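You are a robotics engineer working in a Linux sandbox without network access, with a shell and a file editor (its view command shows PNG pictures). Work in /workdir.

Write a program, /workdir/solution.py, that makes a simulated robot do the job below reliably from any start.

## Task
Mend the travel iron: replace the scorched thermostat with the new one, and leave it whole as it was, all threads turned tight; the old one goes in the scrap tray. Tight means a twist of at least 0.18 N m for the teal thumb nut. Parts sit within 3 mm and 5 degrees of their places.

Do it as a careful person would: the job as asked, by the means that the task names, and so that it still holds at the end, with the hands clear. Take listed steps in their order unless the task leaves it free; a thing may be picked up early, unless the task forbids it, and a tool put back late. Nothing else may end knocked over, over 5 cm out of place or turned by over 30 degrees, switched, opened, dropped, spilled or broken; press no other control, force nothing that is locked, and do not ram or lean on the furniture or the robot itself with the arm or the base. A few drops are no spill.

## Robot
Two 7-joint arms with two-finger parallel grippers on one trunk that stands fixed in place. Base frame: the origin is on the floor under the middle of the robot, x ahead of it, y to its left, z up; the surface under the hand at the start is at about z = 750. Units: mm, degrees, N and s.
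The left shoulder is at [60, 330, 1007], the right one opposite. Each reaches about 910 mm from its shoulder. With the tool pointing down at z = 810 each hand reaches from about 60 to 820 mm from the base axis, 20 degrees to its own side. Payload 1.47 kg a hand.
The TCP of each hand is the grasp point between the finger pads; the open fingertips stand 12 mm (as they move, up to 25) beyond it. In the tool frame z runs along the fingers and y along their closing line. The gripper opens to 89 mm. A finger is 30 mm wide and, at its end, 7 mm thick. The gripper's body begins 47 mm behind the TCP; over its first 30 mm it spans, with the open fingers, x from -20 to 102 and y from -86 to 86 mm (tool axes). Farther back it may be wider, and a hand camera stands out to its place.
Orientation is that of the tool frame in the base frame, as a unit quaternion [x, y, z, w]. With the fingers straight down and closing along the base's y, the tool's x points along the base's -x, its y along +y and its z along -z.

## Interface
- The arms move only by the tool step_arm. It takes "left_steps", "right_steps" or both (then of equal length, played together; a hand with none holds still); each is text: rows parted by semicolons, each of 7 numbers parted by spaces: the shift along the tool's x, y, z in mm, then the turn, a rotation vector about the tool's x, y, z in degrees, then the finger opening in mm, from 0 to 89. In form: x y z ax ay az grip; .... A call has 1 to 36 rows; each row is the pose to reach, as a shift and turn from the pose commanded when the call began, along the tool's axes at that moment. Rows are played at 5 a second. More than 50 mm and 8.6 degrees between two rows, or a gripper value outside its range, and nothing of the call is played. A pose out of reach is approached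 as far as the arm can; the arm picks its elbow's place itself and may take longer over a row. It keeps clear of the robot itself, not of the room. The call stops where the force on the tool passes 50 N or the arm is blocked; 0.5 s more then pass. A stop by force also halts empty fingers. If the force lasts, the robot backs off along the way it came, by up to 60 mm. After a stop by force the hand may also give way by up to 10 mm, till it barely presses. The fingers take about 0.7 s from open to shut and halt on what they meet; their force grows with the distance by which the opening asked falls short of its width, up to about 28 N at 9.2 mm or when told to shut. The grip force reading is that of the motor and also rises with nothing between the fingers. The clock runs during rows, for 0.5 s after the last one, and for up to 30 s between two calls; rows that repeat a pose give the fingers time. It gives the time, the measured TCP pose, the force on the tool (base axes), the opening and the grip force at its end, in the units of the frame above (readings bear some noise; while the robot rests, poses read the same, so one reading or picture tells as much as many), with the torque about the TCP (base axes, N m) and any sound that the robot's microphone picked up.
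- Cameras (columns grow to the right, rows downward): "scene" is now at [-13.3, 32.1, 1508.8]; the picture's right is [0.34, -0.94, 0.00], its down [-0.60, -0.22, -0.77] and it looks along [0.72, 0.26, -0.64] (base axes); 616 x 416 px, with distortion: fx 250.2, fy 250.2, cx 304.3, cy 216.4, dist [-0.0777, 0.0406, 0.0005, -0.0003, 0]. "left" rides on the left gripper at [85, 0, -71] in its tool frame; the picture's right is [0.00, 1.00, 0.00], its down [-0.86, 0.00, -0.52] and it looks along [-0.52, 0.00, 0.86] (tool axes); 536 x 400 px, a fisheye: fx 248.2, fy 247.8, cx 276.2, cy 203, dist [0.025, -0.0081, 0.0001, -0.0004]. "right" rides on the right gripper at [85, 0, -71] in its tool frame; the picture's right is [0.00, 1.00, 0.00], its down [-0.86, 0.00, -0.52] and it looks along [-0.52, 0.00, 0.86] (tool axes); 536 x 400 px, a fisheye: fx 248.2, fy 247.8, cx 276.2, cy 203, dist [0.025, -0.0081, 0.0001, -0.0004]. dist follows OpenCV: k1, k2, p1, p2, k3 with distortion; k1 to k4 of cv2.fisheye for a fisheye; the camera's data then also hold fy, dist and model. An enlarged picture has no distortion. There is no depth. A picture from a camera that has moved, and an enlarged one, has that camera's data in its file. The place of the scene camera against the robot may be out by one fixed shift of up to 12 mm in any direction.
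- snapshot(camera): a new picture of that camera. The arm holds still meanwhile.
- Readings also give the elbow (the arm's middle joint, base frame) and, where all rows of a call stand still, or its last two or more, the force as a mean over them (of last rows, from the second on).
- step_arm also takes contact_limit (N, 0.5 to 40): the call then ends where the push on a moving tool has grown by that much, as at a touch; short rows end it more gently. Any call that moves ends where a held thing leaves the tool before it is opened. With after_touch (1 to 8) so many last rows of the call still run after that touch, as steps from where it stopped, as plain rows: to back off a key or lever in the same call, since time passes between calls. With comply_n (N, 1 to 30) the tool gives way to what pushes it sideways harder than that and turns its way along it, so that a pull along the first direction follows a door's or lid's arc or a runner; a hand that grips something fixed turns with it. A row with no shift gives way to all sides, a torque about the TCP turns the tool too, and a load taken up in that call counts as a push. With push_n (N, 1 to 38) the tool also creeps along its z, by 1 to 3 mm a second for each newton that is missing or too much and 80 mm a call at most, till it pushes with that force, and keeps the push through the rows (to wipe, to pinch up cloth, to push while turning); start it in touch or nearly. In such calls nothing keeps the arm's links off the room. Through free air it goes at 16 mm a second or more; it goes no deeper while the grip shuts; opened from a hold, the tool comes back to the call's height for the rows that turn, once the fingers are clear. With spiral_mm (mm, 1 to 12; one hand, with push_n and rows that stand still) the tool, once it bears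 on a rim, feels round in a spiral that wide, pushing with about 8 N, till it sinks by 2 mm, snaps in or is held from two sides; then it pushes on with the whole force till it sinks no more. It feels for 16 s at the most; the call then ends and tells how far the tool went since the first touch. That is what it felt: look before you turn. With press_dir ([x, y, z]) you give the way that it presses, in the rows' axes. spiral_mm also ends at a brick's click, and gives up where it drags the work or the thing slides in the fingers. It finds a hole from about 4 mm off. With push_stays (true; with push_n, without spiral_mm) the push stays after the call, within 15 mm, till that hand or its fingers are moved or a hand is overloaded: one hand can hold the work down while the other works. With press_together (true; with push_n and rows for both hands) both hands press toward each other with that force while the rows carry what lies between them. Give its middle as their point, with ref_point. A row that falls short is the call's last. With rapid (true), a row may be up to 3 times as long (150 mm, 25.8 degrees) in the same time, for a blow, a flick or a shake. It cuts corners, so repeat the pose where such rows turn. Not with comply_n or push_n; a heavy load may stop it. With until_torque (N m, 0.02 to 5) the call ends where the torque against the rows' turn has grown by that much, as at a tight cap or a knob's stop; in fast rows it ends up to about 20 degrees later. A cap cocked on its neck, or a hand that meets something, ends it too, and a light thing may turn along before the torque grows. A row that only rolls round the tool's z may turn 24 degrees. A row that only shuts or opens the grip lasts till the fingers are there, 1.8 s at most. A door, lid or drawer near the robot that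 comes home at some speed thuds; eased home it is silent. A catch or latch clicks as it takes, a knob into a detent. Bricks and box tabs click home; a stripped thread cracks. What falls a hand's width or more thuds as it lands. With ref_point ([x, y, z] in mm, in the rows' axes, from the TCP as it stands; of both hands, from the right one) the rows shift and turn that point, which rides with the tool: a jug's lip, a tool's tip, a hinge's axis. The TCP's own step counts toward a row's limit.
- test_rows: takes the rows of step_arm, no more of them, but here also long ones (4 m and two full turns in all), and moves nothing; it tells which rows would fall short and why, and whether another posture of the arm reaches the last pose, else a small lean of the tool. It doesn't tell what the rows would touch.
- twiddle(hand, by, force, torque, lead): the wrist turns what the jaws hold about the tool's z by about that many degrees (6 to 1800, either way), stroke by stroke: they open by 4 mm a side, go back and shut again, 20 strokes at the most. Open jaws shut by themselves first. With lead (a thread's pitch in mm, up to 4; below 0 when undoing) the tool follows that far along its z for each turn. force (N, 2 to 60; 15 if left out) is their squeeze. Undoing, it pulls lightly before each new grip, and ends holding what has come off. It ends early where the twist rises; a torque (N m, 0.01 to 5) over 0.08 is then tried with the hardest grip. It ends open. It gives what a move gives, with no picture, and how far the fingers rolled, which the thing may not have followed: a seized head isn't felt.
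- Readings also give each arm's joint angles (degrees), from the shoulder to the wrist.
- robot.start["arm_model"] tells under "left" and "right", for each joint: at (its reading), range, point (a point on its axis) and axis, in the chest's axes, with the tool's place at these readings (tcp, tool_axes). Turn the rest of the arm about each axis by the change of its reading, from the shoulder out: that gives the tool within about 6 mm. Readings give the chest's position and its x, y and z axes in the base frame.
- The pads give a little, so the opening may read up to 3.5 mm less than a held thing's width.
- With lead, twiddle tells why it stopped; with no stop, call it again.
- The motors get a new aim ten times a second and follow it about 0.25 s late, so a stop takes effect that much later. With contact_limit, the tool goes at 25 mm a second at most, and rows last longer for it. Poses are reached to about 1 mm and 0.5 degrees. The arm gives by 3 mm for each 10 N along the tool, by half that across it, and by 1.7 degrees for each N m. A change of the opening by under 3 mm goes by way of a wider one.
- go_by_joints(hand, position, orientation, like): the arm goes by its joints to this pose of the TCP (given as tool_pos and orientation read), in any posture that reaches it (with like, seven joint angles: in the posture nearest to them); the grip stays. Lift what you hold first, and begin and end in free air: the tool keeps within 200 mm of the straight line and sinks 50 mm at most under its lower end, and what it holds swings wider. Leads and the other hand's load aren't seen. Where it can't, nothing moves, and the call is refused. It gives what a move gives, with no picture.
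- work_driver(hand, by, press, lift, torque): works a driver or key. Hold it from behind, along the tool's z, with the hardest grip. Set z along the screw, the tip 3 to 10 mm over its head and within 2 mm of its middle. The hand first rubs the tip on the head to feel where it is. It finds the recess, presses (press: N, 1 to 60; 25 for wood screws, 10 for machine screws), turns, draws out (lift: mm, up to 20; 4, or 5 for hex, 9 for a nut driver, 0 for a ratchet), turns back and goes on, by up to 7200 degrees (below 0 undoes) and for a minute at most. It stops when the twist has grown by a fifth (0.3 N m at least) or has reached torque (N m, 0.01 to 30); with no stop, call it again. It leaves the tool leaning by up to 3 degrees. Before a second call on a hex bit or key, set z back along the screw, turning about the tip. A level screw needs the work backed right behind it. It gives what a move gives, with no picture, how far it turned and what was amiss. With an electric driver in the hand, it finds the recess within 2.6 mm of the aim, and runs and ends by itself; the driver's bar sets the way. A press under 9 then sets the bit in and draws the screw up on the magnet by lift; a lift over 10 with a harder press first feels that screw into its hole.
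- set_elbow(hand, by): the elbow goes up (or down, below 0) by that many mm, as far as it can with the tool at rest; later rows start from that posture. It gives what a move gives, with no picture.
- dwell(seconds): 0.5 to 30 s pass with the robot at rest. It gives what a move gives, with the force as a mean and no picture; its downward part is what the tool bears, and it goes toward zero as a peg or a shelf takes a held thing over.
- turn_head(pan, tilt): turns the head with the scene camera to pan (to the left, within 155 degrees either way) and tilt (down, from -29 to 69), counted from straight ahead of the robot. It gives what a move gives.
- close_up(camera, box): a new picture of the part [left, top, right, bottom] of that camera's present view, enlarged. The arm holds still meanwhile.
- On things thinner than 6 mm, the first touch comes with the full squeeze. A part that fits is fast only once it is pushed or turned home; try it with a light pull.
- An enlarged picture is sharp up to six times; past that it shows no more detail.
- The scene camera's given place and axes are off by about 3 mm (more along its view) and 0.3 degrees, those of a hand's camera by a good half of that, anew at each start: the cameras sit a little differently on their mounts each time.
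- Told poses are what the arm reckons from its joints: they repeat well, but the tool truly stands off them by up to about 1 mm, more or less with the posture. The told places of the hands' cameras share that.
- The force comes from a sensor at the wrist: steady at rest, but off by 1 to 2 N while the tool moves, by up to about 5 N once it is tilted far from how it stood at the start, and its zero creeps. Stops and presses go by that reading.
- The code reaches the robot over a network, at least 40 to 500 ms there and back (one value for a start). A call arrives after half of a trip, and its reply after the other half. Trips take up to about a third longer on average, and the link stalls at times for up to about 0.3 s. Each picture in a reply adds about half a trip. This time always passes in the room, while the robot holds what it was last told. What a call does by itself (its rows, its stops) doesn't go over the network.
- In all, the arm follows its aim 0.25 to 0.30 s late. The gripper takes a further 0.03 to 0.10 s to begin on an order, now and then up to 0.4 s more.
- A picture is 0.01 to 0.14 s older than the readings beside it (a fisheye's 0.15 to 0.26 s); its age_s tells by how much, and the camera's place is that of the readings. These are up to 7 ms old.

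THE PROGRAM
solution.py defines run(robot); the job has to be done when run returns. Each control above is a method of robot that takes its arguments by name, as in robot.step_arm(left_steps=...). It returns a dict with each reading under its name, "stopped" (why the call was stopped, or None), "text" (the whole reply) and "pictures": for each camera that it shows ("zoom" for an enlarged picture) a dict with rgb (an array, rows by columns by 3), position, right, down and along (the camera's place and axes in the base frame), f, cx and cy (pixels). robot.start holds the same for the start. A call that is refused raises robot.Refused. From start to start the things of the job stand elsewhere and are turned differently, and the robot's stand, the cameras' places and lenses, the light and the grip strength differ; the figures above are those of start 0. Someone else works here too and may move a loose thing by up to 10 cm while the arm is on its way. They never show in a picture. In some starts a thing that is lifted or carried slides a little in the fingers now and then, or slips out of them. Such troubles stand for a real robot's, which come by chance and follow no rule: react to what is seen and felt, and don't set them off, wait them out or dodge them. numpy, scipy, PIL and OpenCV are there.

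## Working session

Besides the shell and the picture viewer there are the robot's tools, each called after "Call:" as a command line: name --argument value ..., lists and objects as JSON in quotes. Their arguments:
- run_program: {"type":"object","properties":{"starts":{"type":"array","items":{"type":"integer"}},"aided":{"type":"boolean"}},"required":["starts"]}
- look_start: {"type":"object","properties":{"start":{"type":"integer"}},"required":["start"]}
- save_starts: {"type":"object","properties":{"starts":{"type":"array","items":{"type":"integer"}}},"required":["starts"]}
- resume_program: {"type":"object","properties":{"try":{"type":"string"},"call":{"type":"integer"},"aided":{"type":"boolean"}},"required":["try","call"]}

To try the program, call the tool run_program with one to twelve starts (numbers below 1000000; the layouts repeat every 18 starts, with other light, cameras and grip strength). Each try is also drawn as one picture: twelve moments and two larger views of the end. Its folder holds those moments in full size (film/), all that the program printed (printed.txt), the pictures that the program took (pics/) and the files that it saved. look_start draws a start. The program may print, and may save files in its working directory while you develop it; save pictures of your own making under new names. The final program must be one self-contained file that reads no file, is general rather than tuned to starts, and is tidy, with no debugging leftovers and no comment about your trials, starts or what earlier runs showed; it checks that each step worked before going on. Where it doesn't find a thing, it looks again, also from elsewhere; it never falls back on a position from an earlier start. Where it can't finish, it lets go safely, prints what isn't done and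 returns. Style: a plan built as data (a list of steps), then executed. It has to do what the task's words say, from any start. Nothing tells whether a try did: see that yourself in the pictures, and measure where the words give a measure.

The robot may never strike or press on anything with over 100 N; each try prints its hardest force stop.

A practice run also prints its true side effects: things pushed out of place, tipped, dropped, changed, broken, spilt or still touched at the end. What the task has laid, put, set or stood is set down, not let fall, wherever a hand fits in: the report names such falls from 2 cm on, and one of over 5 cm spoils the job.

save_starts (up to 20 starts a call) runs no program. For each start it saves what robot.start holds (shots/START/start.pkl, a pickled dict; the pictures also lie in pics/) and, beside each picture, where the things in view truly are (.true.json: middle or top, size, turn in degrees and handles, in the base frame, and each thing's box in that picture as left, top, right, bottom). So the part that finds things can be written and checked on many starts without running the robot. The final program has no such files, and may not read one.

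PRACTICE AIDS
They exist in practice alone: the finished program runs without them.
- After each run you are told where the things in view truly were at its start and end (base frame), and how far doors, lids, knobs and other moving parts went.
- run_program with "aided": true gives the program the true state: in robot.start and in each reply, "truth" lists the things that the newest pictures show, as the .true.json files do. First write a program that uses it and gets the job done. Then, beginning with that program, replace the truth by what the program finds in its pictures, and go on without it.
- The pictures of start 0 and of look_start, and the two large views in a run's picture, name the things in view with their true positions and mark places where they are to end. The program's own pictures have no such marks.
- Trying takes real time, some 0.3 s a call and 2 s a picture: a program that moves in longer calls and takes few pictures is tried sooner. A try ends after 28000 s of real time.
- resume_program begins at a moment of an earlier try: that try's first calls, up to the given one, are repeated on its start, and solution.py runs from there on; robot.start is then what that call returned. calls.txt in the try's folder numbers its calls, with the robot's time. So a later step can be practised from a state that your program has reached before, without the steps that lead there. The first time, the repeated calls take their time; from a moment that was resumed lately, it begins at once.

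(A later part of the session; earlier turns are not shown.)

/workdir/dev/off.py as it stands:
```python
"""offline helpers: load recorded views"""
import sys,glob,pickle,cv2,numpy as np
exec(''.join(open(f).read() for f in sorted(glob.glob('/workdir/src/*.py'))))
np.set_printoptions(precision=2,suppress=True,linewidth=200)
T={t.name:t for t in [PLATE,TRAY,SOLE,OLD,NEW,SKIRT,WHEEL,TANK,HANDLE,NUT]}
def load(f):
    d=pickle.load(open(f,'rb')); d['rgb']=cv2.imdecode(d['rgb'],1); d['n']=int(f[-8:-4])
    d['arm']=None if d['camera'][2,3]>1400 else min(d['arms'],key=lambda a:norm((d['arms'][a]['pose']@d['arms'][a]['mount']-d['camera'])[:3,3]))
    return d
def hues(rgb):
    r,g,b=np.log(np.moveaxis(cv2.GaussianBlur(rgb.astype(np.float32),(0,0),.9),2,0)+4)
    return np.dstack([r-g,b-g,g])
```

```bash
cd /workdir && cat src/e_bench.py; tail -3 src/f_job.py
```

```text
# ---------------------------------------------------------------- what lies where

TABLE_HEIGHT = 750.0
CELL = 5.0  # of the table's map
MAP_X, MAP_Y = np.arange(250, 1100, CELL), np.arange(-600, 900, CELL)
FITS, SURE = 0.55, 0.74  # agreement with a picture: of a thing that is expected, and of one that is sought
LYING = (4, 4, 0, 0, 0, 6)  # doubt about a thing that lies on something level
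ANYHOW = (4, 4, 4, 8, 8, 8)


def cells(points):
    """The columns and rows of points on the table's map."""
    return ((np.asarray(points)[..., 1::-1] - (MAP_Y[0], MAP_X[0])) / CELL).round().astype(np.int32)


def on_map(layer, points):
    columns, rows = np.moveaxis(cells(points), -1, 0)
    return layer[rows.clip(0, len(MAP_X) - 1), columns.clip(0, len(MAP_Y) - 1)]


def stamp(layer, points, value):
    cv2.fillConvexPoly(layer, cv2.convexHull(cells(points)), value)


class Bench:
    """The poses of the things, and the ways of the arms between them."""

    def __init__(self, robot):
        self.arms = [Arm(robot, "left"), Arm(robot, "right")]
        self.poses = {}  # of the things that are not in a hand
        self.stack = [SOLE, OLD, SKIRT, WHEEL, TANK, HANDLE, NUT]  # the parts in the iron
        self.heading = 0.0  # of the iron's nose
        self.table = TABLE_HEIGHT
        self.top = np.ones((len(MAP_X), len(MAP_Y)), np.uint8)  # map of the table's top
        self.clutter = []  # (shape, pose) round whatever else stands there

    def others(self, *things):
        return [(t.walls or t.shape, pose) for t, pose in self.poses.items() if t not in things]

    def iron(self, *more):
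        """The parts that are in the iron now, as one shape."""
        return joined(*[(part.shape, part.seat) for part in [*self.stack, *more]])

    def place_iron(self, pose):
        self.heading = heading(pose[:3, 0])
        self.poses.update({part: pose @ part.seat for part in self.stack})

    # ---- room

    def room(self, shape, pose, *ignored):
        return min([60.0] + [gap(shape, pose, *obstacle) for obstacle in self.others(*ignored) + self.clutter])

    def altitude(self, shape, pose):
        return apply(pose, shape.corners)[:, 2].min() - self.table

    def resting(self, thing, point, attitude):
        """The pose of a thing that lies on the table so, with its middle over the point."""
        x, y, _ = point - apply(attitude, thing.shape.middle)
        return shift(x, y, -self.altitude(thing.shape, attitude)) @ attitude

    def inland_map(self):
        """For each place on the table, how far it is from the edge."""
        return cv2.distanceTransform(self.top, cv2.DIST_L2, 5) * CELL

    def free_map(self, thing):
        """For each place on the table, how far it is from any other thing and from a rim along the edge."""
        free = self.top.copy()
        for shape, pose in self.others(thing) + self.clutter:
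            stamp(free, apply(pose, shape.corners), 0)
        return np.minimum(cv2.distanceTransform(free, cv2.DIST_L2, 5) * CELL, self.inland_map() - 25)

    def height_map(self, spread):
        """For each place on the table, the height of the tallest thing within the spread."""
        heights = np.full(self.top.shape, self.table, np.float32)
        solids = [apply(pose, solid) for shape, pose in self.others() + self.clutter for solid in shape.solids]
        for solid in sorted(solids, key=lambda solid: solid[:, 2].max()):
            stamp(heights, solid, solid[:, 2].max())
        return cv2.dilate(heights, np.ones([2 * round(spread / CELL) + 1] * 2))

    # ---- ways

    def way(self, arm, target):
        """Poses from over the arm's place to over the target: low, and rather round things than over them."""
        heights, inland = self.height_map(20), self.inland_map()
        body = hand_shape(round(arm.width), flat=max(lean_of(arm.aim), lean_of(target)) > FLAT).cover
        if arm.load:
            body = np.r_[body, apply(arm.hold, arm.load.shape.cover)]
        line = np.array([arm.aim, *arm.between(arm.aim, target, 12 if arm.load else 25)])
        bodies = body @ line[:, :3, :3].transpose(0, 2, 1)
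        start, end = line[[0, -1], :3, 3]
        aside, low = apply(turn(z=heading(end - start)), (0, 1, 0)), min(start[2], end[2])
        options = []
        for share, bulge in [(0.5, 0), *itertools.product((0.1, 0.5, 0.9), (50, -50, 100, -100, 160, -160))]:
            corners = np.array([start, start + share * (end - start) + bulge * aside, end])
            lengths = np.r_[0, norm(np.diff(corners[:, :2], axis=0)).cumsum()]
            if lengths[2] > 2 * norm((end - start)[:2]) + 1:
                continue
            points = np.transpose([np.interp(np.linspace(0, lengths[2], len(line)), lengths, c) for c in corners.T])
            floor = maximum_filter1d((on_map(heights, points[:, None] + bodies) - bodies[..., 2]).max(1), 3)
            floor = np.minimum(np.maximum.accumulate(floor), np.maximum.accumulate(floor[::-1])[::-1])
            brink = np.maximum(110 - on_map(inland, points), 0).mean() if arm.load else 0
            for clearance in (20, 14, 8):
                poses = line.copy()
                poses[:, :3, 3] = np.c_[points[:, :2], np.maximum(floor + clearance, low)]
                overreach = max(-min(map(arm.spare_reach, poses)), 0)
                cost = lengths[2] * (1 + (poses[:, 2, 3].mean() - low) / 40 + brink / 20)
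                options.append((cost - 40 * clearance + 500 * overreach, poses))
        return list(min(options, key=lambda option: option[0])[1])

    def travel(self, arm, target):
        way = self.way(arm, target)
        if norm(six_of(inv(way[0]) @ way[-1])) < 5:
            way = [arm.aim]
        for leg in (way[:1], way[1:], [target]):
            if any(norm(six_of(inv(arm.aim) @ pose)) > 0.1 for pose in leg):
                arm.go(*leg, stride=25 if arm.load else 40)

    def stand_aside(self, arm):
        if norm(arm.aim[:3, 3] - arm.aside[:3, 3]) > 10:
            swung = turn(z=arm.bearing(arm.aside) - arm.bearing(arm.aim)) @ arm.aim
            self.travel(arm, shift(*(arm.aside - swung)[:3, 3]) @ swung)
            arm.raise_elbow()

    def withdraw(self):
        for arm in self.arms:
            self.stand_aside(arm)


# ---------------------------------------------------------------- looking

class Lookout(Bench):
    """Finds and measures the things on the bench."""

    def __init__(self, robot):
        super().__init__(robot)
        self.robot = robot
        self.head, self.head_pose = Camera(robot, "scene"), None

    # ---- pictures

    def scene_view(self, points):
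        return self.head.view(self.head_pose, points, 1)

    def overview(self):
        return self.scene_view(block([330, 1000], [-430, 680], [self.table]))

    def vantages(self, arm, point, distance, yaws):
        """Tool poses from which the arm's camera sees the point past the fingers."""
        gaze = MOUNT[:3, 3] + distance * apply(turn(y=-15), UP)
        outward = heading(point - arm.shoulder)
        for lean, yaw in itertools.product((0, 15, 30), yaws):
            attitude = turn(z=outward) @ turn(y=-lean) @ turn(z=yaw - outward) @ DOWNWARD
            tool = shift(*point - apply(attitude, gaze)) @ attitude
            if arm.spare_reach(tool) > 3 and abs(arm.roll_at(tool)) < 150 and self.room(hand_shape(89), tool) > 15:
                yield tool

    def call_in(self, arm):
        """Give this arm the table to itself, in a good posture and with its camera calibrated."""
        for other in self.arms:
            if other is not arm or arm.turned_over:
                self.stand_aside(other)
        if not arm.calibrated:
            self.calibrate(arm)

    # ---- the table and the iron

    def chart(self, view):
        """Map the table's top, and put a shape round everything large that is not known."""
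        grid = block(MAP_X, MAP_Y, [self.table]).reshape(len(MAP_X), len(MAP_Y), 3)
        pixels = view.pixels(inv(view.camera), grid)
        wood = sample(view.coloured(WOOD).astype(np.uint8), pixels) * view.inside(pixels)
        _, labels, stats, _ = cv2.connectedComponentsWithStats(cv2.morphologyEx(wood, cv2.MORPH_OPEN, np.ones((5, 5))))
        if len(stats) < 2:
            raise Mishap("the table is not in view")
        top = (labels == 1 + stats[1:, cv2.CC_STAT_AREA].argmax()).astype(np.uint8)
        cv2.fillConvexPoly(top, cv2.convexHull(cv2.findNonZero(top)), 1)
        self.top = np.pad(top[1:-1, 1:-1], 1)
        unknown = self.top * (1 - wood)
        for known in self.others():
            unknown[sample(view.silhouette(*known), pixels) > 0] = 0
        unknown = cv2.morphologyEx(unknown, cv2.MORPH_OPEN, np.ones((30, 30)))
        self.clutter = []
        for patch in cv2.findContours(unknown, cv2.RETR_EXTERNAL, cv2.CHAIN_APPROX_SIMPLE)[0]:
            outline = cv2.boxPoints(cv2.minAreaRect(patch))[:, ::-1] * CELL + (MAP_X[0], MAP_Y[0])
            self.clutter.append((Shape([level(outline, 0, 280)], spacing=20.0), shift(z=self.table)))

    def find_iron(self):
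        self.poses.clear()
        whole = Thing("iron", self.iron(PLATE), PLATE.colour)
        for pan, tilt in [(5, 50), (20, 42), (-10, 42)]:
            self.robot.turn_head(pan=pan, tilt=tilt)
            picture = self.robot.snapshot(camera="scene")["pictures"]["scene"]
            self.head_pose = shift(*picture["position"])
            self.head_pose[:3, :3] = np.c_[picture["right"], picture["down"], picture["along"]]
            overview = self.overview()
            self.chart(overview)
            self.clutter = []
            pose = self.spot(whole, overview, (8, 8, 8, 0, 0, 6))
            if pose is not None:
                sink = shift(z=self.table - pose[2, 3])
                self.head_pose = overview.camera = sink @ self.head_pose
                self.poses[PLATE] = sink @ pose
                self.place_iron(sink @ pose)
                self.chart(overview)
                return
        raise Trouble("the iron is not to be found")

    def calibrate(self, arm):
        """Find how a hand's camera sits, from its fingers; the first hand also measures the iron."""
        free = self.free_map(None)
        spots = block(MAP_X[::6], MAP_Y[::6], [self.table])
        spots = spots[on_map(free, spots) > min(0.5 * free.max(), 110)]
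        backdrop = spots[norm(spots - (arm.shoulder + (500, 0, 0))).argmin()]
        self.travel(arm, next(self.vantages(arm, backdrop, 260, [90 * arm.side]), arm.aside))
        fingers = arm.finger_sights()
        first = not any(other.calibrated for other in self.arms)
        views, iron = self.iron_views(arm) if first else [], self.iron()
        plate, mount = self.poses[PLATE], arm.mount

        def solved(x):
            return shift(*x[:3]) @ mount @ turn(*x[3:6]), plate @ nudge(x[6:12]), plate @ nudge(x[6:12] + x[12:18])

        def sights(x):
            camera, stand, sole = solved(x)
            seen = [(view, FINGER, inv(camera) @ finger) for view, finger in fingers]
            for (stand_view, iron_view, tool), error in zip(views, x[18:].reshape(-1, 3)):
                back = inv(shift(*error) @ tool @ camera)
                seen += [(stand_view, PLATE.shape, back @ stand), (iron_view, iron, back @ sole)]
            return seen

        sigma = [1.5, 1, 2.5, 0.3, 0.3, 0.3, 4, 4, 1, 0, 0, 1, 1, 1, 0, 0, 0, 0.5] + [0.35] * 3 * len(views)
        x, fitting = align(sights, sigma, 3)
        if fitting < FITS:
            raise Mishap(f"the {arm.name} camera does not see what it should")
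        arm.mount, stand, sole = solved(x)
        arm.calibrated = True
        if first:
            self.table = stand[2, 3]
            self.place_stand(stand)
            self.place_iron(sole)

    def place_stand(self, pose):
        """Take a better pose for the stand; the head's camera was off by as much."""
        self.head_pose = shift(*(pose - self.poses[PLATE])[:3, 3]) @ self.head_pose
        self.poses[PLATE] = pose
        self.place_iron(pose)

    def iron_views(self, arm):
        """Pictures of the iron from several sides: (view of the stand, view of the iron, tool pose)."""
        views, whole = [], self.iron(PLATE)
        for side in (180, 90, 0):
            plate = self.poses[PLATE]
            yaws = self.heading + side + np.array([0, -30, 30])
            tool = next(self.vantages(arm, apply(plate, (0, 0, 50)), 205, yaws), None)
            if tool is None:
                continue
            self.travel(arm, tool)
            view = arm.look(apply(plate, whole.skin))
            if not views:
                self.place_stand(fit([view], whole, search([view], whole, [plate], 25)[0], LYING, 5)[0])
            views.append((view.behind(self.others(PLATE)), view, arm.pose))
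        if not views:
            raise Trouble("the iron is out of reach")
        return views

    def go_over_iron(self):
        """Bring an open hand over the iron; gives its arm."""
        post = self.poses[SOLE] @ shift(*STUD) @ shift(z=51) @ DOWNWARD
        arm = max(self.arms, key=lambda arm: min(arm.spare_reach(post), 0))
        self.call_in(arm)
        self.travel(arm, post)
        arm.grip(89)
        return arm

    def measure_iron(self):
        """Refresh the iron's pose, for it can shift a little in its stand; gives the arm that looked."""
        arm, iron, pose = self.go_over_iron(), Thing("iron", self.iron(), ANY_COLOUR), self.poses[SOLE]
        view = arm.look(apply(pose, iron.shape.skin)).behind(self.others(*self.stack))
        pose, agreement = track(view, iron, pose, [pose @ turn(z=yaw) for yaw in (-1.5, 0, 1.5)], 6, LYING)
        if agreement < FITS:
            raise Mishap("the iron does not look as it should")
        self.place_iron(pose)
        return arm

    # ---- things that are about where they were

    def refresh(self, thing, view, enough=FITS):
        """Update a thing's pose; tells whether the view shows it about where it was."""
        pose = self.poses[thing]
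        yaws = range(-8, 9, 2) if len(thing.yaws(pose, 2)) > 1 else [0]
        variants = [about(apply(pose, thing.shape.middle), turn(z=yaw)) @ pose for yaw in yaws]
        pose, agreement = track(view.behind(self.others(thing)), thing, pose, variants, 10, (*LYING[:5], max(yaws)))
        if agreement > enough:
            self.poses[thing] = pose
        return agreement > enough

    def sees(self, arm, thing, enough=FITS):
        """Refresh a thing's pose from where the hand is; tells whether it is there."""
        view = arm.look(apply(self.poses[thing], thing.shape.skin), 8)
        return self.refresh(thing, view.behind([(arm.load.shape, arm.pose @ arm.hold)] if arm.load else []), enough)

    def measure(self, arm, thing):
        if not self.sees(arm, thing):
            raise Mishap(f"the {thing.name} is not where it should be")

    def take_stock(self, *forgotten):
        """Check with the head's camera what lies on the table, and find what is missing."""
        self.withdraw()
        for thing in forgotten:
            self.poses.pop(thing, None)
        loose = [thing for thing in LOOSE if thing not in (*self.stack, *forgotten)]
        for thing, pose in list(self.poses.items()):
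            if thing in loose and not self.refresh(thing, self.scene_view(apply(pose, thing.shape.skin))):
                del self.poses[thing]
        for thing in loose:
            if thing not in self.poses:
                self.find(thing)

    # ---- things that may be anywhere

    def patches(self, thing, view, overlap):
        """The points on the table where the view shows something like the thing."""
        height = self.table + np.ptp(thing.shape.corners[:, 2]) / 2
        return [point for point in blobs(view.behind(self.others()), thing, height, overlap) if on_map(self.top, point)
                and all(shape.depth(apply(inv(pose), [point]))[0] < 0 for shape, pose in self.clutter)]

    def lying(self, thing, point, rest):
        """The poses of a thing that lies so at this point, turned every way."""
        return [self.resting(thing, point, turn(z=self.heading + yaw) @ rest.attitude)
                for yaw in thing.yaws(rest.attitude, 8)]

    def spot(self, thing, overview, sigma=LYING):
        """The pose of a thing that the head's camera sees upright on the table, or None."""
        reach = 0.7 * thing.shape.radius + 14
        for point in self.patches(thing, overview, 0)[:4]:
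            view = self.scene_view(point + block([-1, 1], [-1, 1], [0]) * (thing.shape.radius + reach / 2))
            views = [view.behind(self.others())]
            guesses = search(views, thing.shape, self.lying(thing, point, thing.rests[0]), reach)
            pose, agreement = best_fit(views, thing, guesses[:3], sigma, 4)
            if agreement > (FITS + SURE) / 2:
                return pose
        return None

    def find(self, thing):
        self.withdraw()
        pose = self.spot(thing, self.overview())
        self.poses[thing] = self.hunt(thing) if pose is None else pose

    def hunt(self, thing):
        """The pose of a thing that may lie anywhere and anyhow."""
        visited = []
        for point in self.leads(thing):
            if all(norm((point - other)[:2]) > 20 for other in visited):
                visited.append(point)
                pose, agreement = self.examine(thing, point)
                if agreement > SURE:
                    return thing.rest_at(pose)[1]
        raise Trouble(f"the {thing.name} is not to be found")

    def leads(self, thing):
        """Points worth a close look: what the head sees, the iron, what the hands see round it, the stand."""
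        self.withdraw()
        overview, plate = self.overview(), self.poses[PLATE]
        yield from self.patches(thing, overview, 0)[:3]
        yield apply(plate @ thing.seat, thing.shape.middle)
        yield from self.patches(thing, overview, 0.3)[:4]
        for place in sorted(block([0, 220, -220, 440, -440], [-70, 150], [0]), key=norm):
            for view in self.views_of(apply(plate, place), 150, 1):
                yield from self.patches(thing, view, 0.3)[:2]
        yield from apply(plate, sorted(block(range(-100, 101, 50), [-50, 0, 50], [20]), key=norm))

    def views_of(self, point, radius, count):
        """Pictures of what lies round a point, from as many sides, by the hand that reaches best."""
        distance = 150 + radius + 0.5 * (min(on_map(self.height_map(80), point) - self.table, 130))
        posts = {}
        for arm in sorted(self.arms, key=lambda arm: norm(arm.shoulder - point) + 150 * (not arm.calibrated)):
            sides = [arm.side * (side + np.array([0, 25, -25])) for side in (70, 160, 250)]
            tools = [next(self.vantages(arm, point, distance, yaws), None) for yaws in sides]
            posts[arm] = [tool for tool in tools if tool is not None][:count]
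        arm, views = max(posts, key=lambda arm: len(posts[arm])), []
        for tool in posts[arm]:
            self.call_in(arm)
            self.travel(arm, tool)
            arm.grip(89)
            views.append(arm.look(point + block([-radius, radius], [-radius, radius], [0])))
        return views

    def examine(self, thing, point):
        """The likeliest pose of a thing near a point, and its agreement with pictures from several sides."""
        shape, reach = thing.shape, 0.5 * thing.shape.radius + 22
        views = [view.behind(self.others()) for view in self.views_of(point, shape.radius + reach / 2, 3)]
        if not views:
            return None, 0.0
        flat = [self.lying(thing, point, rest) for rest in thing.rests]
        guesses = [guess for poses in flat for guess in search(views, shape, poses, reach)[:2]]
        seat = self.poses[SOLE] @ thing.seat
        if norm((apply(seat, shape.middle) - point)[:2]) < reach:
            guesses.append(seat)
        plainly = best_fit(views, thing, guesses, LYING, 3)
        if plainly[1] > 0.85 or len(views) == 1:
            return plainly
        tumbles = Rotation.random(1200 if thing.period else 200, 0).as_rotvec(degrees=True)
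        poses = sum(flat, [self.resting(thing, point, turn(*tumble)) for tumble in tumbles])
        guesses = [plainly[0]]
        for height in np.arange(12, min(on_map(self.height_map(reach), point) - self.table, 80) + 13, 28):
            guesses += search(views, shape, [raised(pose, height) for pose in poses], reach, 15)[:8]
        anyhow = best_fit(views, thing, guesses, ANYHOW, 5)
        return anyhow if anyhow[1] > plainly[1] + 0.05 else plainly
            print(f"Stopped: {trouble}. Not done: {'; '.join(text for text, *_ in PLAN[done:])}.")
            return
    print("The iron is mended.")
```

```bash
cd /workdir && cat src/b_shapes.py src/c_vision.py
```

```text
# ---------------------------------------------------------------- the things
# The iron's frame lies on the table under the soleplate's middle, x toward the nose.
# A part's frame lies in its underside, on the axis of its stud or spindle.

def iron_outline(rear, nose, half_widths, corner=1.5):
    xs = [rear, rear + corner, -60, -35, -10, 15, 40, 62, nose - 3, nose]
    return boat(xs, [half_widths[0] - corner, *half_widths, 1])


def pin(x, foot, top, point):
    return np.r_[level(oval(3, x=x, sides=12), foot, top - point),
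                 level(oval(1.7, x=x, sides=12), top)]


def hole(radius, x, z):
    return level(oval(radius, x=x, sides=16), z)


def plate_shape():
    buttons = [level(oval(5.7, x=x, y=side * y, sides=16), 7.7, 12.9)
               for x, y in [(50.6, 31.7), (-51.5, 52.9), (-96.9, 20.2)] for side in (1, -1)]
    screws = [level(oval(3.8, x=x, y=y, sides=12), 8.2) for x, y in oblong(108.3, 57.2, 3)]
    return Shape([level(oblong(119.5, 67.8, 3), 0, 7.7), *buttons], screws, 3.0)


def soleplate_shape():
    sole = iron_outline(-89.6, 89.5, [41.5, 44.8, 45.3, 42.2, 36.6, 28.2, 19.0, 5.1])
    heater = iron_outline(-80.6, 73.6, [33.2, 35.5, 36.0, 32.8, 26.8, 18.2, 8.2, 3.7], 2.5)
    return Shape([level(sole, 8, 13.1), level(heater, 13.1, 20), level(oblong(21.1, 15.4, -22), 20, 25.8),
                  pin(30, 20, 119, 1.5), pin(-72, 20, 59.6, 3)])


def thermostat_shape():
    body = np.r_[level(oblong(17, 11, corner=1.2), 0.5, 19.7), level(oblong(16.3, 10.3), 0, 20.4)]
    return Shape([body, pin(0, 20.4, 39.1, 3)], [level(oblong(3.1, 8.1, x), 20.7) for x in (11, -11)], 1.5)


def skirt_shape():
    hem = iron_outline(-88.8, 88.2, [40.8, 44.2, 44.6, 41.5, 35.7, 27.4, 17.9, 5.2])
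    waist = iron_outline(-87.4, 80.8, [25.1, 26.4, 26.7, 24.6, 21.0, 15.7, 9.0, 2.7])
    deck = (waist + (10, 0)) * (0.9885, 0.966) - (10, 0)
    return Shape([np.r_[level(hem, 0, 14.7), level(waist, 21.6)], np.r_[level(waist, 21.6, 34.3), level(deck, 35.2)]],
                 [hole(3.4, 30, 35.2), hole(3.9, -22, 35.2), hole(3.4, -72, 35.2)])


def wheel_shape():
    return Shape([level(oval(18.1, sides=32), 0, 14)], [hole(3.5, 0, 14), hole(3.5, 0, 0)], 1.5)


def tank_shape():
    wall = boat([-24.9, -23.9, -21.9, 0, 15, 30, 45.1, 47.6], [19.4, 21.2, 21.9, 17.3, 13.4, 8.9, 3.4, 0.8])
    lid = boat([-22.1, -21.1, -20.5, 0, 15, 30, 42.2, 44.7], [18.0, 18.4, 19.1, 14.4, 10.6, 6.1, 1.7, 0.2])
    return Shape([np.r_[level(wall, 0, 26.4), level(lid, 31.9)]], [hole(3.6, 0, 31.9), hole(3.6, 0, 0)], 1.5)


def handle_shape():
    boss = np.r_[level(oval(18.1, 15.3, power=2.3), 32), level(oval(17.5, 14.8, power=2.3), 56.7),
                 level(oval(15.2, 12.5, power=2.3), 60)]
    leg = np.r_[level(oval(14.2, 16.0, -102.2, power=2.3), 0), level(oval(13.1, 15.2, -102.3, power=2.3), 49.2),
                level(oval(9.8, 12.1, -101.1, power=2.3), 60)]
    bar = np.roll(level(oblong(12.5, 8.4, 0, 51.5, corner=5.9), -98, -6), 1, axis=1)
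    return Shape([boss, leg, bar], [hole(3.4, 0, 60), level(oblong(29.2, 7, -54.9), 60.5)])


def nut_shape():
    return Shape([np.r_[level(oval(13.65), 0, 15.9), level(oval(12.1), 17.4)]], [hole(3.2, 0, 0)], 1.5)


def tray_shape():
    return Shape([np.r_[level(oblong(53.1, 37.7, corner=7.6), 0),
                        level(oblong(54.5, 39.6, corner=9.2), 4.5, 23.6)]], spacing=3.0)


def tray_walls():
    return Shape([level(oblong(1.5, 40, x), 0, 25) for x in (53.5, -53.5)]
                 + [level(oblong(55, 1.5, 0, y), 0, 25) for y in (38.5, -38.5)], spacing=5.0)


# Ranges of redness, blueness and lightness (logarithms), against the table's wood.
WOOD = (-0.12, 0.14), (-0.3, 0.15), (-0.9, 0.6)
TEAL = (-3.0, -0.45), (0.15, 1.0), (-1.5, 0.5)
BLUE = (-0.65, -0.24), (0.2, 0.8), (-0.5, 0.8)
WHITE = (-0.24, 0.03), (0.15, 0.7), (-0.3, 1.2)
GREY = (-0.3, -0.03), (0.2, 0.8), (-1.5, -0.2)
BROWN = (0.04, 0.4), (-0.3, 0.35), (-2.0, -0.45)
RED = (0.42, 3.0), (-0.3, 0.7), (-2.0, 0.2)
ANY_COLOUR = (-9, 9), (-9, 9), (-9, 9)


@dataclass(eq=False)
class Grip:
    pose: np.ndarray  # of the tool, in the part's frame
    width: float
    exact: bool = True  # good for fitting the part into the iron


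@dataclass(eq=False)
class Rest:
    """A way in which a thing can lie on the table."""
    attitude: np.ndarray
    grips: list
    onward: np.ndarray = None  # if it lies wrong: the attitude to turn it to next


@dataclass(eq=False)
class Thing:
    name: str
    shape: Shape
    colour: tuple
    period: int = 360  # it looks the same after this turn; 0 if it is round
    rests: tuple = (Rest(np.eye(4), []),)  # the upright one first
    seat: np.ndarray = field(default_factory=shift)  # its pose in the iron
    lift: float = 0.0  # how far over its seat it is clear of the pins
    parking: tuple = None  # where it best waits, in the iron's frame
    walls: Shape = None  # if it is hollow
    reversible: bool = False  # it is the same upside down

    def yaws(self, attitude, step):
        """The turns about the vertical that make it look different in this attitude."""
        return range(0, (self.period or 1) if abs(attitude[2, 2]) > 0.9 else 360, step)

    def rest_at(self, pose):
        """The nearest way of lying, and the pose that looks the same and suits it best."""
        flips = [about(self.shape.middle, turn(x=by)) for by in (0, 180 * self.reversible)]
        twins = [pose @ flip @ turn(z=yaw) for flip in flips for yaw in range(0, 360, self.period or 2)]
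        return max(itertools.product(self.rests, twins), key=lambda r: round(r[0].attitude[2, :3] @ r[1][2, :3], 6))


def fingertip(opening):
    """How far the fingertips stand beyond the TCP."""
    return np.sqrt(55 ** 2 - (opening / 2 - 9) ** 2) - 30.3


def upright(x, z, width, step=180, slant=0):
    return Rest(turn(y=slant), [Grip(shift(x, 0, z) @ turn(z=yaw) @ DOWNWARD, width) for yaw in range(0, 360, step)])


def toppled(held, down, onward=-UP, slant=0):
    """Lying with one side down, to be turned till another is.

    The pads take the held points, and keep clear of the table before and after the turn.
    """
    sides = np.array([unit(down), unit(onward)])
    axis = unit(np.cross(*sides))
    low, high = (held @ axis).min(), (held @ axis).max()
    grips = []
    for lean, closing in itertools.product((-30, -15, 0, 15, 30, 35, 55, 60), (axis, -axis)):
        along = apply(turn(*axis * lean), sides[0])
        tool = np.eye(4)
        tool[:3, :3] = np.c_[np.cross(closing, along), closing, along]
        beyond = fingertip(high - low) * (sides @ along) + 15 * abs(sides @ tool[:3, 0]) + 1.5
        tool[:3, 3] = np.linalg.solve([*sides, axis], [*(held @ sides.T).max(0) - beyond, (low + high) / 2])
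        grips.append(Grip(tool, high - low))
    return Rest(swing(sides[0], -UP), grips, turn(y=slant) @ swing(sides[1], -UP))


def thermostat_rests():
    grips = [Grip(shift(z=8.3 + abs(lean) / 8) @ turn(z=yaw) @ turn(y=lean) @ shift(z=24.7) @ DOWNWARD,
                  34 if yaw % 180 else 22, exact=lean == yaw % 180 == 0)
             for yaw in (0, 90, 180, 270) for lean in (0, 15, -15, 30, -30, 45, -45)]
    body = level(oblong(17, 11), 0, 20)
    return Rest(np.eye(4), grips), toppled(body, (0, 1, 0)), toppled(body, (1, 0, 0))


def wheel_rests():
    return upright(0, 27, 33, 30), toppled(level(oval(18, 16.5), 0, 14), (1, 0, 0))


def tank_rests():
    body, left, right = tank_shape().corners, (1, 4, 0), (1, -4, 0)
    return (upright(-12, 32, 43.2), toppled(body, left), toppled(body, right),
            toppled(body, (-1, 0, 0)), toppled(body, UP, left))


def handle_rests():
    leg, left, right = block([-116, -88.5], [-5.5, 5.5], [3.5, 32]), (0, 1, 0.06), (0, -1, 0.06)
    return (upright(-52, 64, 25, slant=17), toppled(leg, left, slant=17),
            toppled(leg, right, slant=17), toppled(leg, UP, left))


def nut_rests():
    body = level(oval(13.4), 0, 17.4)
    return upright(0, 27, 26.7, 30), toppled(body, (1, 0, 0)), toppled(body, UP, (1, 0, 0))


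PLATE = Thing("iron's stand", plate_shape(), GREY)
TRAY = Thing("scrap tray", tray_shape(), RED, 180, walls=tray_walls())
SOLE = Thing("soleplate", soleplate_shape(), GREY)
OLD = Thing("scorched thermostat", thermostat_shape(), BROWN, 180, thermostat_rests(), shift(-22, 0, 20), 55)
NEW = Thing("new thermostat", OLD.shape, WHITE, 180, OLD.rests, OLD.seat, OLD.lift)
SKIRT = Thing("skirt", skirt_shape(), TEAL, 360, (upright(-14, 45, 54.3),), shift(0, 0, 13), 116, (260, 115, 0))
WHEEL = Thing("heat wheel", wheel_shape(), GREY, 0, wheel_rests(), shift(-22, 0, 48), 40, (195, 0, 0), reversible=True)
TANK = Thing("water tank", tank_shape(), BLUE, 360, tank_rests(), shift(30, 0, 48), 83, (300, -5, 0))
HANDLE = Thing("handle", handle_shape(), WHITE, 360, handle_rests(), shift(30, 0, 48), 52, (470, 120, 0))
NUT = Thing("thumb nut", nut_shape(), TEAL, 0, nut_rests(), shift(30, 0, 108), 28, (400, 35, 0))
LOOSE = TRAY, SKIRT, HANDLE, TANK, WHEEL, NUT, OLD, NEW
TRAY_FLOOR = 4.0
STUD = (30, 0, 119)  # its tip, in the iron's frame
# ---------------------------------------------------------------- pictures

class Camera:
    """Takes enlarged pictures, and keeps how the table's wood looks in the widest of them."""

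    def __init__(self, robot, name):
        self.robot, self.name = robot, name
        self.lens = robot.start["pictures"][name]
        self.wood, self.wood_seen = np.array([0.1, -0.35, 4.7]), 0.0

    def box(self, pose, points, margin):
        """The part of the whole picture that holds these points, with margin degrees to spare."""
        lens = self.lens
        x, y, z = apply(inv(pose), points).T
        off_axis = np.hypot(x, y) + 1e-9
        if lens["model"] == "fisheye":
            radius = np.arctan2(off_axis, z)
        else:
            radius = np.minimum(off_axis / np.maximum(z, 1), 1.5)
        radius *= 1 + lens["dist"][0] * radius ** 2 + lens["dist"][1] * radius ** 4
        pixels = lens["f"] * (np.array([x, y]) * radius / off_axis).T + (lens["cx"], lens["cy"])
        size = np.array(lens["rgb"].shape[1::-1])
        half = np.clip(np.ptp(pixels, axis=0) / 2 + lens["f"] * np.radians(margin), size / 12, size / 2)
        middle = np.clip((pixels.min(0) + pixels.max(0)) / 2, half, size - half)
        return [int(v) for v in np.r_[middle - half, middle + half]]

    def view(self, pose, points, margin):
        picture = self.robot.close_up(camera=self.name, box=self.box(pose, points, margin))["pictures"]["zoom"]
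        view = View(picture, pose)
        redness, blueness, lightness = np.moveaxis(view.hues, 2, 0)
        wooden = (abs(redness - 0.15) < 0.3) & (blueness < -0.2) & (lightness > np.percentile(lightness, 75) - 0.9)
        if wooden.sum() / view.f ** 2 > 1.2 * self.wood_seen:
            self.wood, self.wood_seen = np.median(view.hues[wooden], axis=0), wooden.sum() / view.f ** 2
        view.hues -= self.wood
        return view


class View:
    """An enlarged picture, its camera's pose and the (shape, pose) pairs in its way."""

    def __init__(self, picture, camera):
        self.f = picture["f"]
        self.centre = np.array([picture["cx"], picture["cy"]])
        self.size = np.array(picture["rgb"].shape[1::-1])
        self.camera = camera
        self.blockers = []
        r, g, b = np.moveaxis(cv2.GaussianBlur(picture["rgb"].astype(np.float32), (0, 0), 0.9) + 4, 2, 0)
        self.tones = np.dstack([(r + g + b) / 3, 1.5 * (r - g), 1.5 * (g - b)]) * float(124 / np.percentile(g, 75))
        self.hues = np.log(np.dstack([r / g, b / g, g]))

    def behind(self, blockers):
        """The same view with more things in its way."""
        view = copy.copy(self)
        view.blockers = self.blockers + blockers
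        return view

    def coloured(self, colour, leeway=0.0):
        low, high = np.transpose(colour)
        return ((self.hues > low - leeway) & (self.hues < high + leeway)).all(2)

    def silhouette(self, shape, pose):
        mask = np.zeros(self.size[::-1], np.uint8)
        for solid in shape.solids:
            corners = self.pixels(inv(self.camera) @ pose, solid).clip(-9999, 9999)
            cv2.fillConvexPoly(mask, cv2.convexHull(corners.round().astype(np.int32)), 1)
        return mask

    def tint(self, thing, pose):
        """The share of a thing's unhidden silhouette that has about its colour; less if it is mostly hidden."""
        rows, columns = 4 * np.array(np.nonzero(self.silhouette(thing.shape, pose)[::4, ::4]))
        nearest = apply(inv(self.camera) @ pose, thing.shape.corners)[:, 2].min()
        free = self.unhidden(self.camera[:3, 3] + nearest * self.rays(np.c_[columns, rows]))
        alike = self.coloured(thing.colour, (0.05, 0.0, 0.5))[rows, columns]
        return alike[free].sum() / max(free.sum(), len(free) / 2, 1)

    def rays(self, pixels):
        return np.insert((pixels - self.centre) / self.f, 2, 1, axis=-1) @ self.camera[:3, :3].T

    def ground(self, pixels, z):
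        """The points at height z that these pixels show."""
        rays = self.rays(pixels)
        return self.camera[:3, 3] + rays * (z - self.camera[2, 3]) / np.minimum(rays[..., 2:], -0.01)

    def pixels(self, seen, points):
        """Pixels of points given in a frame whose pose in the camera's frame is seen."""
        p = apply(seen, points)
        return self.f * p[..., :2] / np.maximum(p[..., 2:], 1) + self.centre

    def inside(self, pixels, border=3):
        return ((pixels >= border) & (pixels < self.size - 1 - border)).all(-1)

    def unhidden(self, points):
        """Which of these points (base frame) no blocker hides."""
        free = np.ones(len(points), bool)
        for shape, pose in self.blockers:
            back = inv(pose)
            free[free] = ~shape.hides(apply(back, self.camera[:3, 3]), apply(back, points[free]), 0.7)
        return free

    def contour(self, shape, seen):
        """The visible edge points of a shape: their indices, pixels and normals."""
        index = shape.outline(inv(seen)[:3, 3])
        index = index[self.inside(self.pixels(seen, shape.points[index]))]
        index = index[self.unhidden(apply(self.camera @ seen, shape.points[index]))]
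        at = self.pixels(seen, shape.points[index])
        along = self.pixels(seen, shape.points[index] + 0.1 * shape.tangents[index]) - at
        return index, at, along[:, ::-1] * (1, -1) / (norm(along)[:, None] + 1e-9)

    def edges(self, at, normals, span):
        """For each pixel, the offset along its normal and the clarity of the likeliest edge."""
        reach = int(2 * span) + 3
        steps = np.arange(-reach, reach + 1)
        line = at[:, None] + steps[:, None] * normals[:, None]
        aside = normals[:, None, ::-1] * (1, -1)
        profile = sum(sample(self.tones, line + k * aside) for k in (-1.5, 0, 1.5)) / 3
        slope = norm(profile[:, 2:] - profile[:, :-2]) / 2
        before, here, after = slope[:, :-2], slope[:, 1:-1], slope[:, 2:]
        steps = steps[2:-2]
        peaks = here * ((here >= before) & (here > after))
        best = (peaks / (peaks + 12) * np.exp(-0.5 * (steps / span) ** 2)).argmax(1)
        a, b, c, peak = (v[np.arange(len(at)), best] for v in (before, here, after, peaks))
        offsets = steps[best] + np.clip(0.5 * (c - a) / np.maximum(2 * b - a - c, 1e-6), -1, 1)
        return offsets, np.clip((peak - 1.0) / 3.0, 0, 1)


def sample(image, pixels):
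    return cv2.remap(image, pixels.astype(np.float32), None, cv2.INTER_LINEAR,
                     borderMode=cv2.BORDER_REPLICATE)


def align(sights, sigma, span):
    """Find the numbers x that lay outlines on the edges in the pictures.

    sights(x) lists (view, shape, pose in that camera's frame); x is expected within
    sigma of zero, and the edges within span mm.  Gives x and the share that fits.
    """
    sigma = np.maximum(sigma, 1e-4)
    x, fitting = np.zeros(len(sigma)), 0.0
    for width in np.r_[np.geomspace(span, 0.5, 6), 0.5, 0.5]:
        matrix, vector = np.diag(sigma ** -2.0), -x / sigma ** 2
        varied = [sights(x + 0.01 * step) for step in np.eye(len(x))]
        good = total = 0.0
        for k, (view, shape, seen) in enumerate(sights(x)):
            index, at, normals = view.contour(shape, seen)
            if len(index) < 6:
                continue
            scale = view.f / max(np.median(apply(seen, shape.points[index])[:, 2]), 30)
            offsets, clarity = view.edges(at, normals, max(width * scale, 1.5))
            slopes = np.stack([((view.pixels(v[k][2], shape.points[index]) - at) * normals).sum(1)
                               for v in varied], 1) / 0.01
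            trust = clarity / (1 + (offsets / max(0.8 * width * scale, 1.2)) ** 2) ** 2
            weights = shape.weights[index] * trust / max(0.3 * scale, 0.8) ** 2
            matrix = matrix + slopes.T @ (slopes * weights[:, None])
            vector = vector + slopes.T @ (offsets * weights)
            good += shape.weights[index] @ (np.minimum(2 * clarity, 1) * (abs(offsets) < max(0.6 * scale, 1.3)))
            total += shape.weights[index].sum()
        x = x + np.linalg.solve(matrix, vector)
        fitting = good / max(total, 8.0)
    return x, fitting


def fit(views, shape, pose, sigma, span=2.0, axes=None):
    """Refine a pose; sigma is its doubt along and about the given axes (else the base's)."""
    frame = np.eye(4) if axes is None else axes.copy()
    frame[:3, 3] = apply(pose, shape.middle)
    local = inv(frame) @ pose
    cameras = [inv(view.camera) @ frame for view in views]
    x, fitting = align(lambda x: [(v, shape, c @ nudge(x) @ local) for v, c in zip(views, cameras)],
                       np.array(sigma, float), span)
    return frame @ nudge(x) @ local, fitting


def blobs(view, thing, height, overlap):
    """Where patches of a thing's colour and about its size lie, the likeliest first.

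    The view's blockers are left out if more than the overlap of them has that colour.
    """
    mask = view.coloured(thing.colour).astype(np.uint8)
    for other in view.blockers:
        covered = cv2.dilate(view.silhouette(*other), np.ones((5, 5))) > 0
        if mask[covered].sum() >= overlap * covered.sum():
            mask[covered] = 0
    _, _, stats, middles = cv2.connectedComponentsWithStats(cv2.morphologyEx(mask, cv2.MORPH_CLOSE, np.ones((3, 3))))
    points = view.ground(middles[1:], height)
    disc = np.pi * (thing.shape.radius * view.f / norm(points - view.camera[:3, 3])) ** 2
    mismatch = abs(np.log(stats[1:, cv2.CC_STAT_AREA] / (0.3 * disc)))
    return [points[k] for k in np.argsort(mismatch) if mismatch[k] < 2.0]


def matcher(view, shape, point, shifts, cell):
    """A function of a pose near the point: how well its outline lies on edges after each shift."""
    back = inv(view.camera)
    shrink = min(apply(back, point)[2] / (view.f * cell), 1.0)
    moves = ((view.pixels(back, point + shifts) - view.pixels(back, point)) * shrink).round().astype(int)
    r = abs(moves).max()
    tones = cv2.resize(view.tones, None, fx=shrink, fy=shrink, interpolation=cv2.INTER_AREA)
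    down, right = np.gradient(tones, axis=(0, 1))
    slopes = [norm(right * np.cos(t) + down * np.sin(t)) for t in np.arange(12) * np.pi / 12]
    maps = []
    for across, along in zip(slopes, np.roll(slopes, 6, 0)):
        edge = np.maximum(across - 1.5 * along - 1.0, 0)
        maps.append(np.pad(cv2.GaussianBlur(edge / (edge + 5), (0, 0), 0.8), r + 1).astype(np.float32))

    def match(pose):
        index, at, normals = view.contour(shape, back @ pose)
        score = np.zeros((2 * r + 1, 2 * r + 1), np.float32)
        directions = np.round(np.arctan2(normals[:, 1], normals[:, 0]) * 12 / np.pi).astype(int) % 12
        for (u, v), k, weight in zip((at * shrink).astype(int) + 1, directions, shape.weights[index].tolist()):
            score += weight * maps[k][v:v + 2 * r + 1, u:u + 2 * r + 1]
        return score[moves[:, 1] + r, moves[:, 0] + r] / (shape.weights[index].sum() + 15)

    return match


def search(views, shape, poses, reach, lift=0):
    """Shift each pose by up to reach sideways and lift up or down to where it matches the edges; best first."""
    cell = max(0.04 * shape.radius, 1.2)
    shifts = cell * block(*[np.arange(-round(far / cell), round(far / cell) + 1) for far in (reach, reach, lift)])
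    matchers = [matcher(view, shape, apply(poses[0], shape.middle), shifts, cell) for view in views]
    matches = []
    for pose in poses:
        scores = sum(match(pose) for match in matchers)
        matches.append((scores.max(), shift(*shifts[scores.argmax()]) @ pose))
    return [pose for _, pose in sorted(matches, key=lambda match: -match[0])]


def best_fit(views, thing, guesses, sigma, span, axes=None, near=None):
    """Refine the guesses; gives the best pose and how far edges and colour agree with it (0 to 1)."""
    results = []
    for guess in guesses:
        pose, fitting = fit(views, thing.shape, guess, sigma, span, axes)
        tint = np.mean([view.tint(thing, pose) for view in views])
        turned = 0 if near is None else norm(six_of(inv(near) @ pose)[3:])
        results.append((pose, fitting * min(tint / 0.35, 1) - turned / 400))
    return max(results, key=lambda result: result[1])


def track(view, thing, pose, variants, reach, sigma, axes=None):
    """Fit a thing near a pose; where that agrees badly, also near the variants of that pose."""
    result = best_fit([view], thing, [pose], sigma, 2.5, axes, pose)
    if result[1] > 0.85:
        return result
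    return best_fit([view], thing, [pose, *search([view], thing.shape, variants, reach)[:5]], sigma, 2.5, axes, pose)
```

```bash
cd /workdir && cat /tmp/t4.py; echo ------; cat /tmp/t.py; echo -----; cat /tmp/t3.py; echo ----; cat dev/topple.py; cat dev/mock.py
```

```text
exec(open('/workdir/dev/mock.py').read())
import re
j=Job(R)
def fk(name,J):
    m=st['arm_model'][name]; M=np.eye(4)
    for q,at,p,ax in zip(J,m['at'],m['point'],m['axis']): M=M@about(p,turn(*np.array(ax)*(q-at)))
    t=shift(*m['tcp']); t[:3,:3]=np.array(m['tool_axes']).T
    return shift(z=1007)@M@t
def wrist_at(self,pose):
    reach=apply(pose,(0,0,-247))-self.shoulder
    droop=np.degrees(np.arccos(min(1-self.spare_reach(pose)/647,1)))
    f=apply(turn(*unit(np.cross(UP,reach))*droop),reach)@pose[:3,:3]
    return angle(f,UP),-heading(f)
rows=[]
for f in glob.glob('/workdir/runs/01[3567]_*/log.txt'):
    for l in open(f):
        m=re.search(r'(feel|go)<\S+ ([lr]) \[.* J (\[.*?\])',l)
        if m:
            a=j.arms[m[2]=='r']; J=eval(m[3]); P=fk(a.name,J); b,r=wrist_at(a,P)
            rows.append((lean_of(P),b,J[5],r,a.side*J[6],J[4],J[2],m[2]=='r'))
A=np.array(rows)
for lo,hi in ((0,5),(5,40),(40,90)):
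    s=A[(A[:,0]>=lo)&(A[:,0]<hi)&(A[:,2]>0)]
    print(lo,hi,len(s),'j6 err',np.percentile(s[:,1]-s[:,2],[1,10,50,90,99]),'j7 err',np.percentile(wrap(s[:,3]-s[:,4]),[1,10,50,90,99]),'pred j6',np.percentile(s[:,1],[0,1,10,50]))
print(np.unique(A[(A[:,0]>40)].round(-1),axis=0)[::3].astype(int).tolist())
------
exec(open('/workdir/dev/mock.py').read())
for s in (1,13,14,8,10):
    fs=sorted(glob.glob('/workdir/runs/013_start%d/v*.pkl'%s))
    f=next(f for f in fs if 'measure' in pickle.load(open(f,'rb'))['who'])
    j,d=job_at(f); print(s,f[-9:],j.poses[SOLE][:3,3])
    def do(part,places,exact):
      for _ in range(3):
        t=time.process_time(); arm,grip,goal,direct=j.route(part,part.rests[0],places(part),exact); t1=time.process_time()-t
        tool=j.poses[part]@grip.pose; arm.aim=arm.pose=raised(tool,j.rise(part,j.poses[part])); arm.roll=arm.roll_at(tool); arm.width=grip.width; arm.load=part; arm.hold=inv(grip.pose)
        del j.poses[part]
        if part in j.stack: j.stack.remove(part)
        t=time.process_time(); w=j.way(arm,arm.lifted(j.above(arm,goal),10))
        print('  ',part.name[-10:],arm.name,direct,goal[:2,3].round(),'yaw %.0f>%.0f'%(heading(-tool[:3,0]),heading(-(goal@grip.pose)[:3,0])),[p[:3,3].round().astype(int).tolist() for p in w[::max(len(w)//3,1)]+w[-1:]],'spare %.0f'%min(map(arm.spare_reach,w)),'cpu %.1f %.1f'%(t1,time.process_time()-t))
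        j.poses[part]=goal; arm.load=None
        if direct:
            if exact: j.stack.append(part)
            break
    for p in (NUT,HANDLE,TANK,WHEEL,SKIRT): do(p,j.parking_places,False)
    do(OLD,j.tray_places,False)
    for p in (NEW,SKIRT,WHEEL,TANK,HANDLE,NUT): do(p,j.seats,True)
-----
exec(open('/workdir/dev/mock.py').read())
print(st["arm_model"]["left"]["range"])
j,d=job_at('/workdir/runs/015_start12/v0249.pkl')
for a in j.arms: a.load=None
for part in (HANDLE,):
  keep=j.poses.get(part)
  for k,rest in enumerate(part.rests[1:]):
    res=[]
    for yaw in (0,100,200,290):
      j.poses[part]=j.resting(part,np.array([530,620,750.]) if part is HANDLE else np.array([680,600,750.]),turn(z=yaw)@rest.attitude); hops=''; t=time.process_time()
      try:
        for _ in range(6):
          r=part.rest_at(j.poses[part])[0]
          if r.onward is None: break
          arm,grip,goal,direct=j.route(part,r,j.relay_places(part,r.onward,j.poses[part][:3,3]),False)
          a,b=j.poses[part]@grip.pose,goal@grip.pose
          hops+=' %s%s%.0f>%.0f'%(arm.name[0],'T' if direct else 'r',angle(a[:3,2],-UP),angle(b[:3,2],-UP)); j.poses[part]=goal
      except Mishap as e: hops+=' FAIL'
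      res.append(hops+' (%.0fs)'%(time.process_time()-t))
    print(part.name,k+1,'w %.0f'%rest.grips[0].width,' |'.join(res))
  if keep is None: del j.poses[part]
  else: j.poses[part]=keep
----

_BODY = {NUT: level(oval(13.4), 0, 17.4), WHEEL: level(oval(18, 16.5), 0, 14), NEW: level(oblong(17, 11), 0, 20), TANK: TANK.shape.corners, HANDLE: block([-116, -88.5], [-6.5, 6.5], [5, 40])}
def _drop(job, part, attitude):
    near = apply(job.poses[SOLE], (280, 90, 0))
    arm, grip, goal, _ = job.route(part, part.rests[0], job.relay_places(part, part.rests[0].attitude, near), True)
    job.call_in(arm); job.pick(arm, part, grip)
    opts = [(job.effort(arm, part, raised(p, h), grip) + h / 10, raised(p, h)) for p in job.relay_places(part, attitude, near) for h in (5, 15, 25, 35, 45, 60)]
    e, place = min(opts, key=lambda o: o[0]); _log('DROP', e, six_of(place))
    job.travel(arm, place @ grip.pose); arm.grip(89); arm.load = None; arm.go(backed(arm.aim, 70), stride=15)
def _turnover(job, part, down, onward):
    rest = toppled(_BODY[part], down, onward)
    for _ in range(3):
        arm, grip, goal, direct = job.route(part, rest, job.relay_places(part, rest.onward, apply(job.poses[SOLE], (280, 90, 0))), False)
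        job.call_in(arm); job.pick(arm, part, grip); job.set_down(arm, goal)
        if direct: return
def _scenario(part, *acts):
    done = []
    def step(job, part):
        if not done:
            done.append(1)
            for fn, *a in acts: fn(job, part, *a)
            raise Mishap('TOPPLED')
        job.bring(part, job.parking_places if part.parking else lambda p: job.relay_places(p, np.eye(4), (500, 0, 750)), job.set_down)
    return ('topple ' + part.name, step, part)
_X, _Y = (1, 0, 0), (0, 1, 0)
_SCEN = {
    2: (2, [_scenario(NEW, (_turnover, -UP, _Y)), _scenario(NEW, (_drop, turn(y=62)))]),
    3: (3, [_scenario(NUT, (_turnover, -UP, _X)), _scenario(NUT, (_turnover, -UP, _X), (_turnover, _X, UP))]),
    4: (4, [_scenario(HANDLE, (_drop, turn(x=55))), _scenario(HANDLE, (_drop, turn(x=-55)))]),
    5: (5, [_scenario(TANK, (_turnover, -UP, (1, 4, 0))), _scenario(TANK, (_turnover, -UP, (1, -4, 0)))]),
    7: (4, [_scenario(HANDLE, (_drop, turn(x=-50))), _scenario(HANDLE, (_drop, turn(x=35)))]),
    1: (4, [_scenario(HANDLE, (_drop, turn(x=45))), _scenario(HANDLE, (_drop, turn(x=-35)))]),
    10: (5, [_scenario(TANK, (_turnover, -UP, (1, -4, 0))), _scenario(HANDLE, (_drop, turn(x=-45)))]),
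    6: (6, [_scenario(WHEEL, (_turnover, -UP, _X)), _scenario(TANK, (_turnover, -UP, (-1, 0, 0)))]),
}
_run1 = run
def run(robot):
    k, steps = _SCEN[globals().get('_FORCE') or _which(robot)]
    PLAN[k:] = steps
    _run1(robot)
exec(open('/workdir/dev/off.py').read())
import time, os
st=pickle.load(open(glob.glob('/workdir/shots/*/start.pkl')[0],'rb'))
class R:
    start=st
    def close_up(camera,box): return dict(pictures=dict(zoom=R.pic))
def view_of(j,d):
    R.pic=d; arm=next((a for a in j.arms if a.name==d['arm']),None)
    v=(arm.camera if arm else j.head).view(d['camera'],apply(d['camera'],[[0,0,100]]),1)
    return v.behind([(hand_shape(round(arm.width),False),arm.pose)]) if arm else v
def set_state(j,d):
    j.table=d['table']; j.poses={T[n]:p for n,p in d['poses'].items()}; j.stack=[T[n] for n in d['stack']]
    if SOLE in j.poses: j.heading=heading(j.poses[SOLE][:3,0])
    for a in j.arms:
        s=d['arms'][a.name]; a.pose=a.aim=s['pose']; a.width=s['width']; a.roll=a.roll_at(a.pose); a.mount=s['mount']; a.load=T.get(s['load']); a.hold=s['hold']
def job_at(f):
    d=load(f); j=Job(R); set_state(j,d)
    o=[g for g in sorted(glob.glob(os.path.dirname(f)+'/v*.pkl'))[:22] if 'overview' in pickle.load(open(g,'rb'))['who']]
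    j.chart(view_of(j,load(o[-1])))
    return j,d
```

```bash
cd /workdir && sed -i '$d' /tmp/t4.py && sed -i 's/return angle(f,UP),-heading(f)/return angle(f,UP),heading(f)/' /tmp/t4.py && python /tmp/t4.py
```

```text
0 5 3787 j6 err [-3.55  4.89  7.49 10.22 12.3 ] j7 err [-11.44  -6.89  -3.16   1.4   26.59] pred j6 [28.97 42.33 52.97 68.17]
5 40 635 j6 err [-57.14   1.46   6.88  12.71  19.41] j7 err [-18.18  -6.05  -1.4    9.54  49.88] pred j6 [ 9.5  17.49 27.92 58.34]
40 90 162 j6 err [-69.43 -61.45  12.91  22.52  35.21] j7 err [-170.   -168.08    7.2    91.93  135.06] pred j6 [11.26 11.97 14.55 44.64]
```

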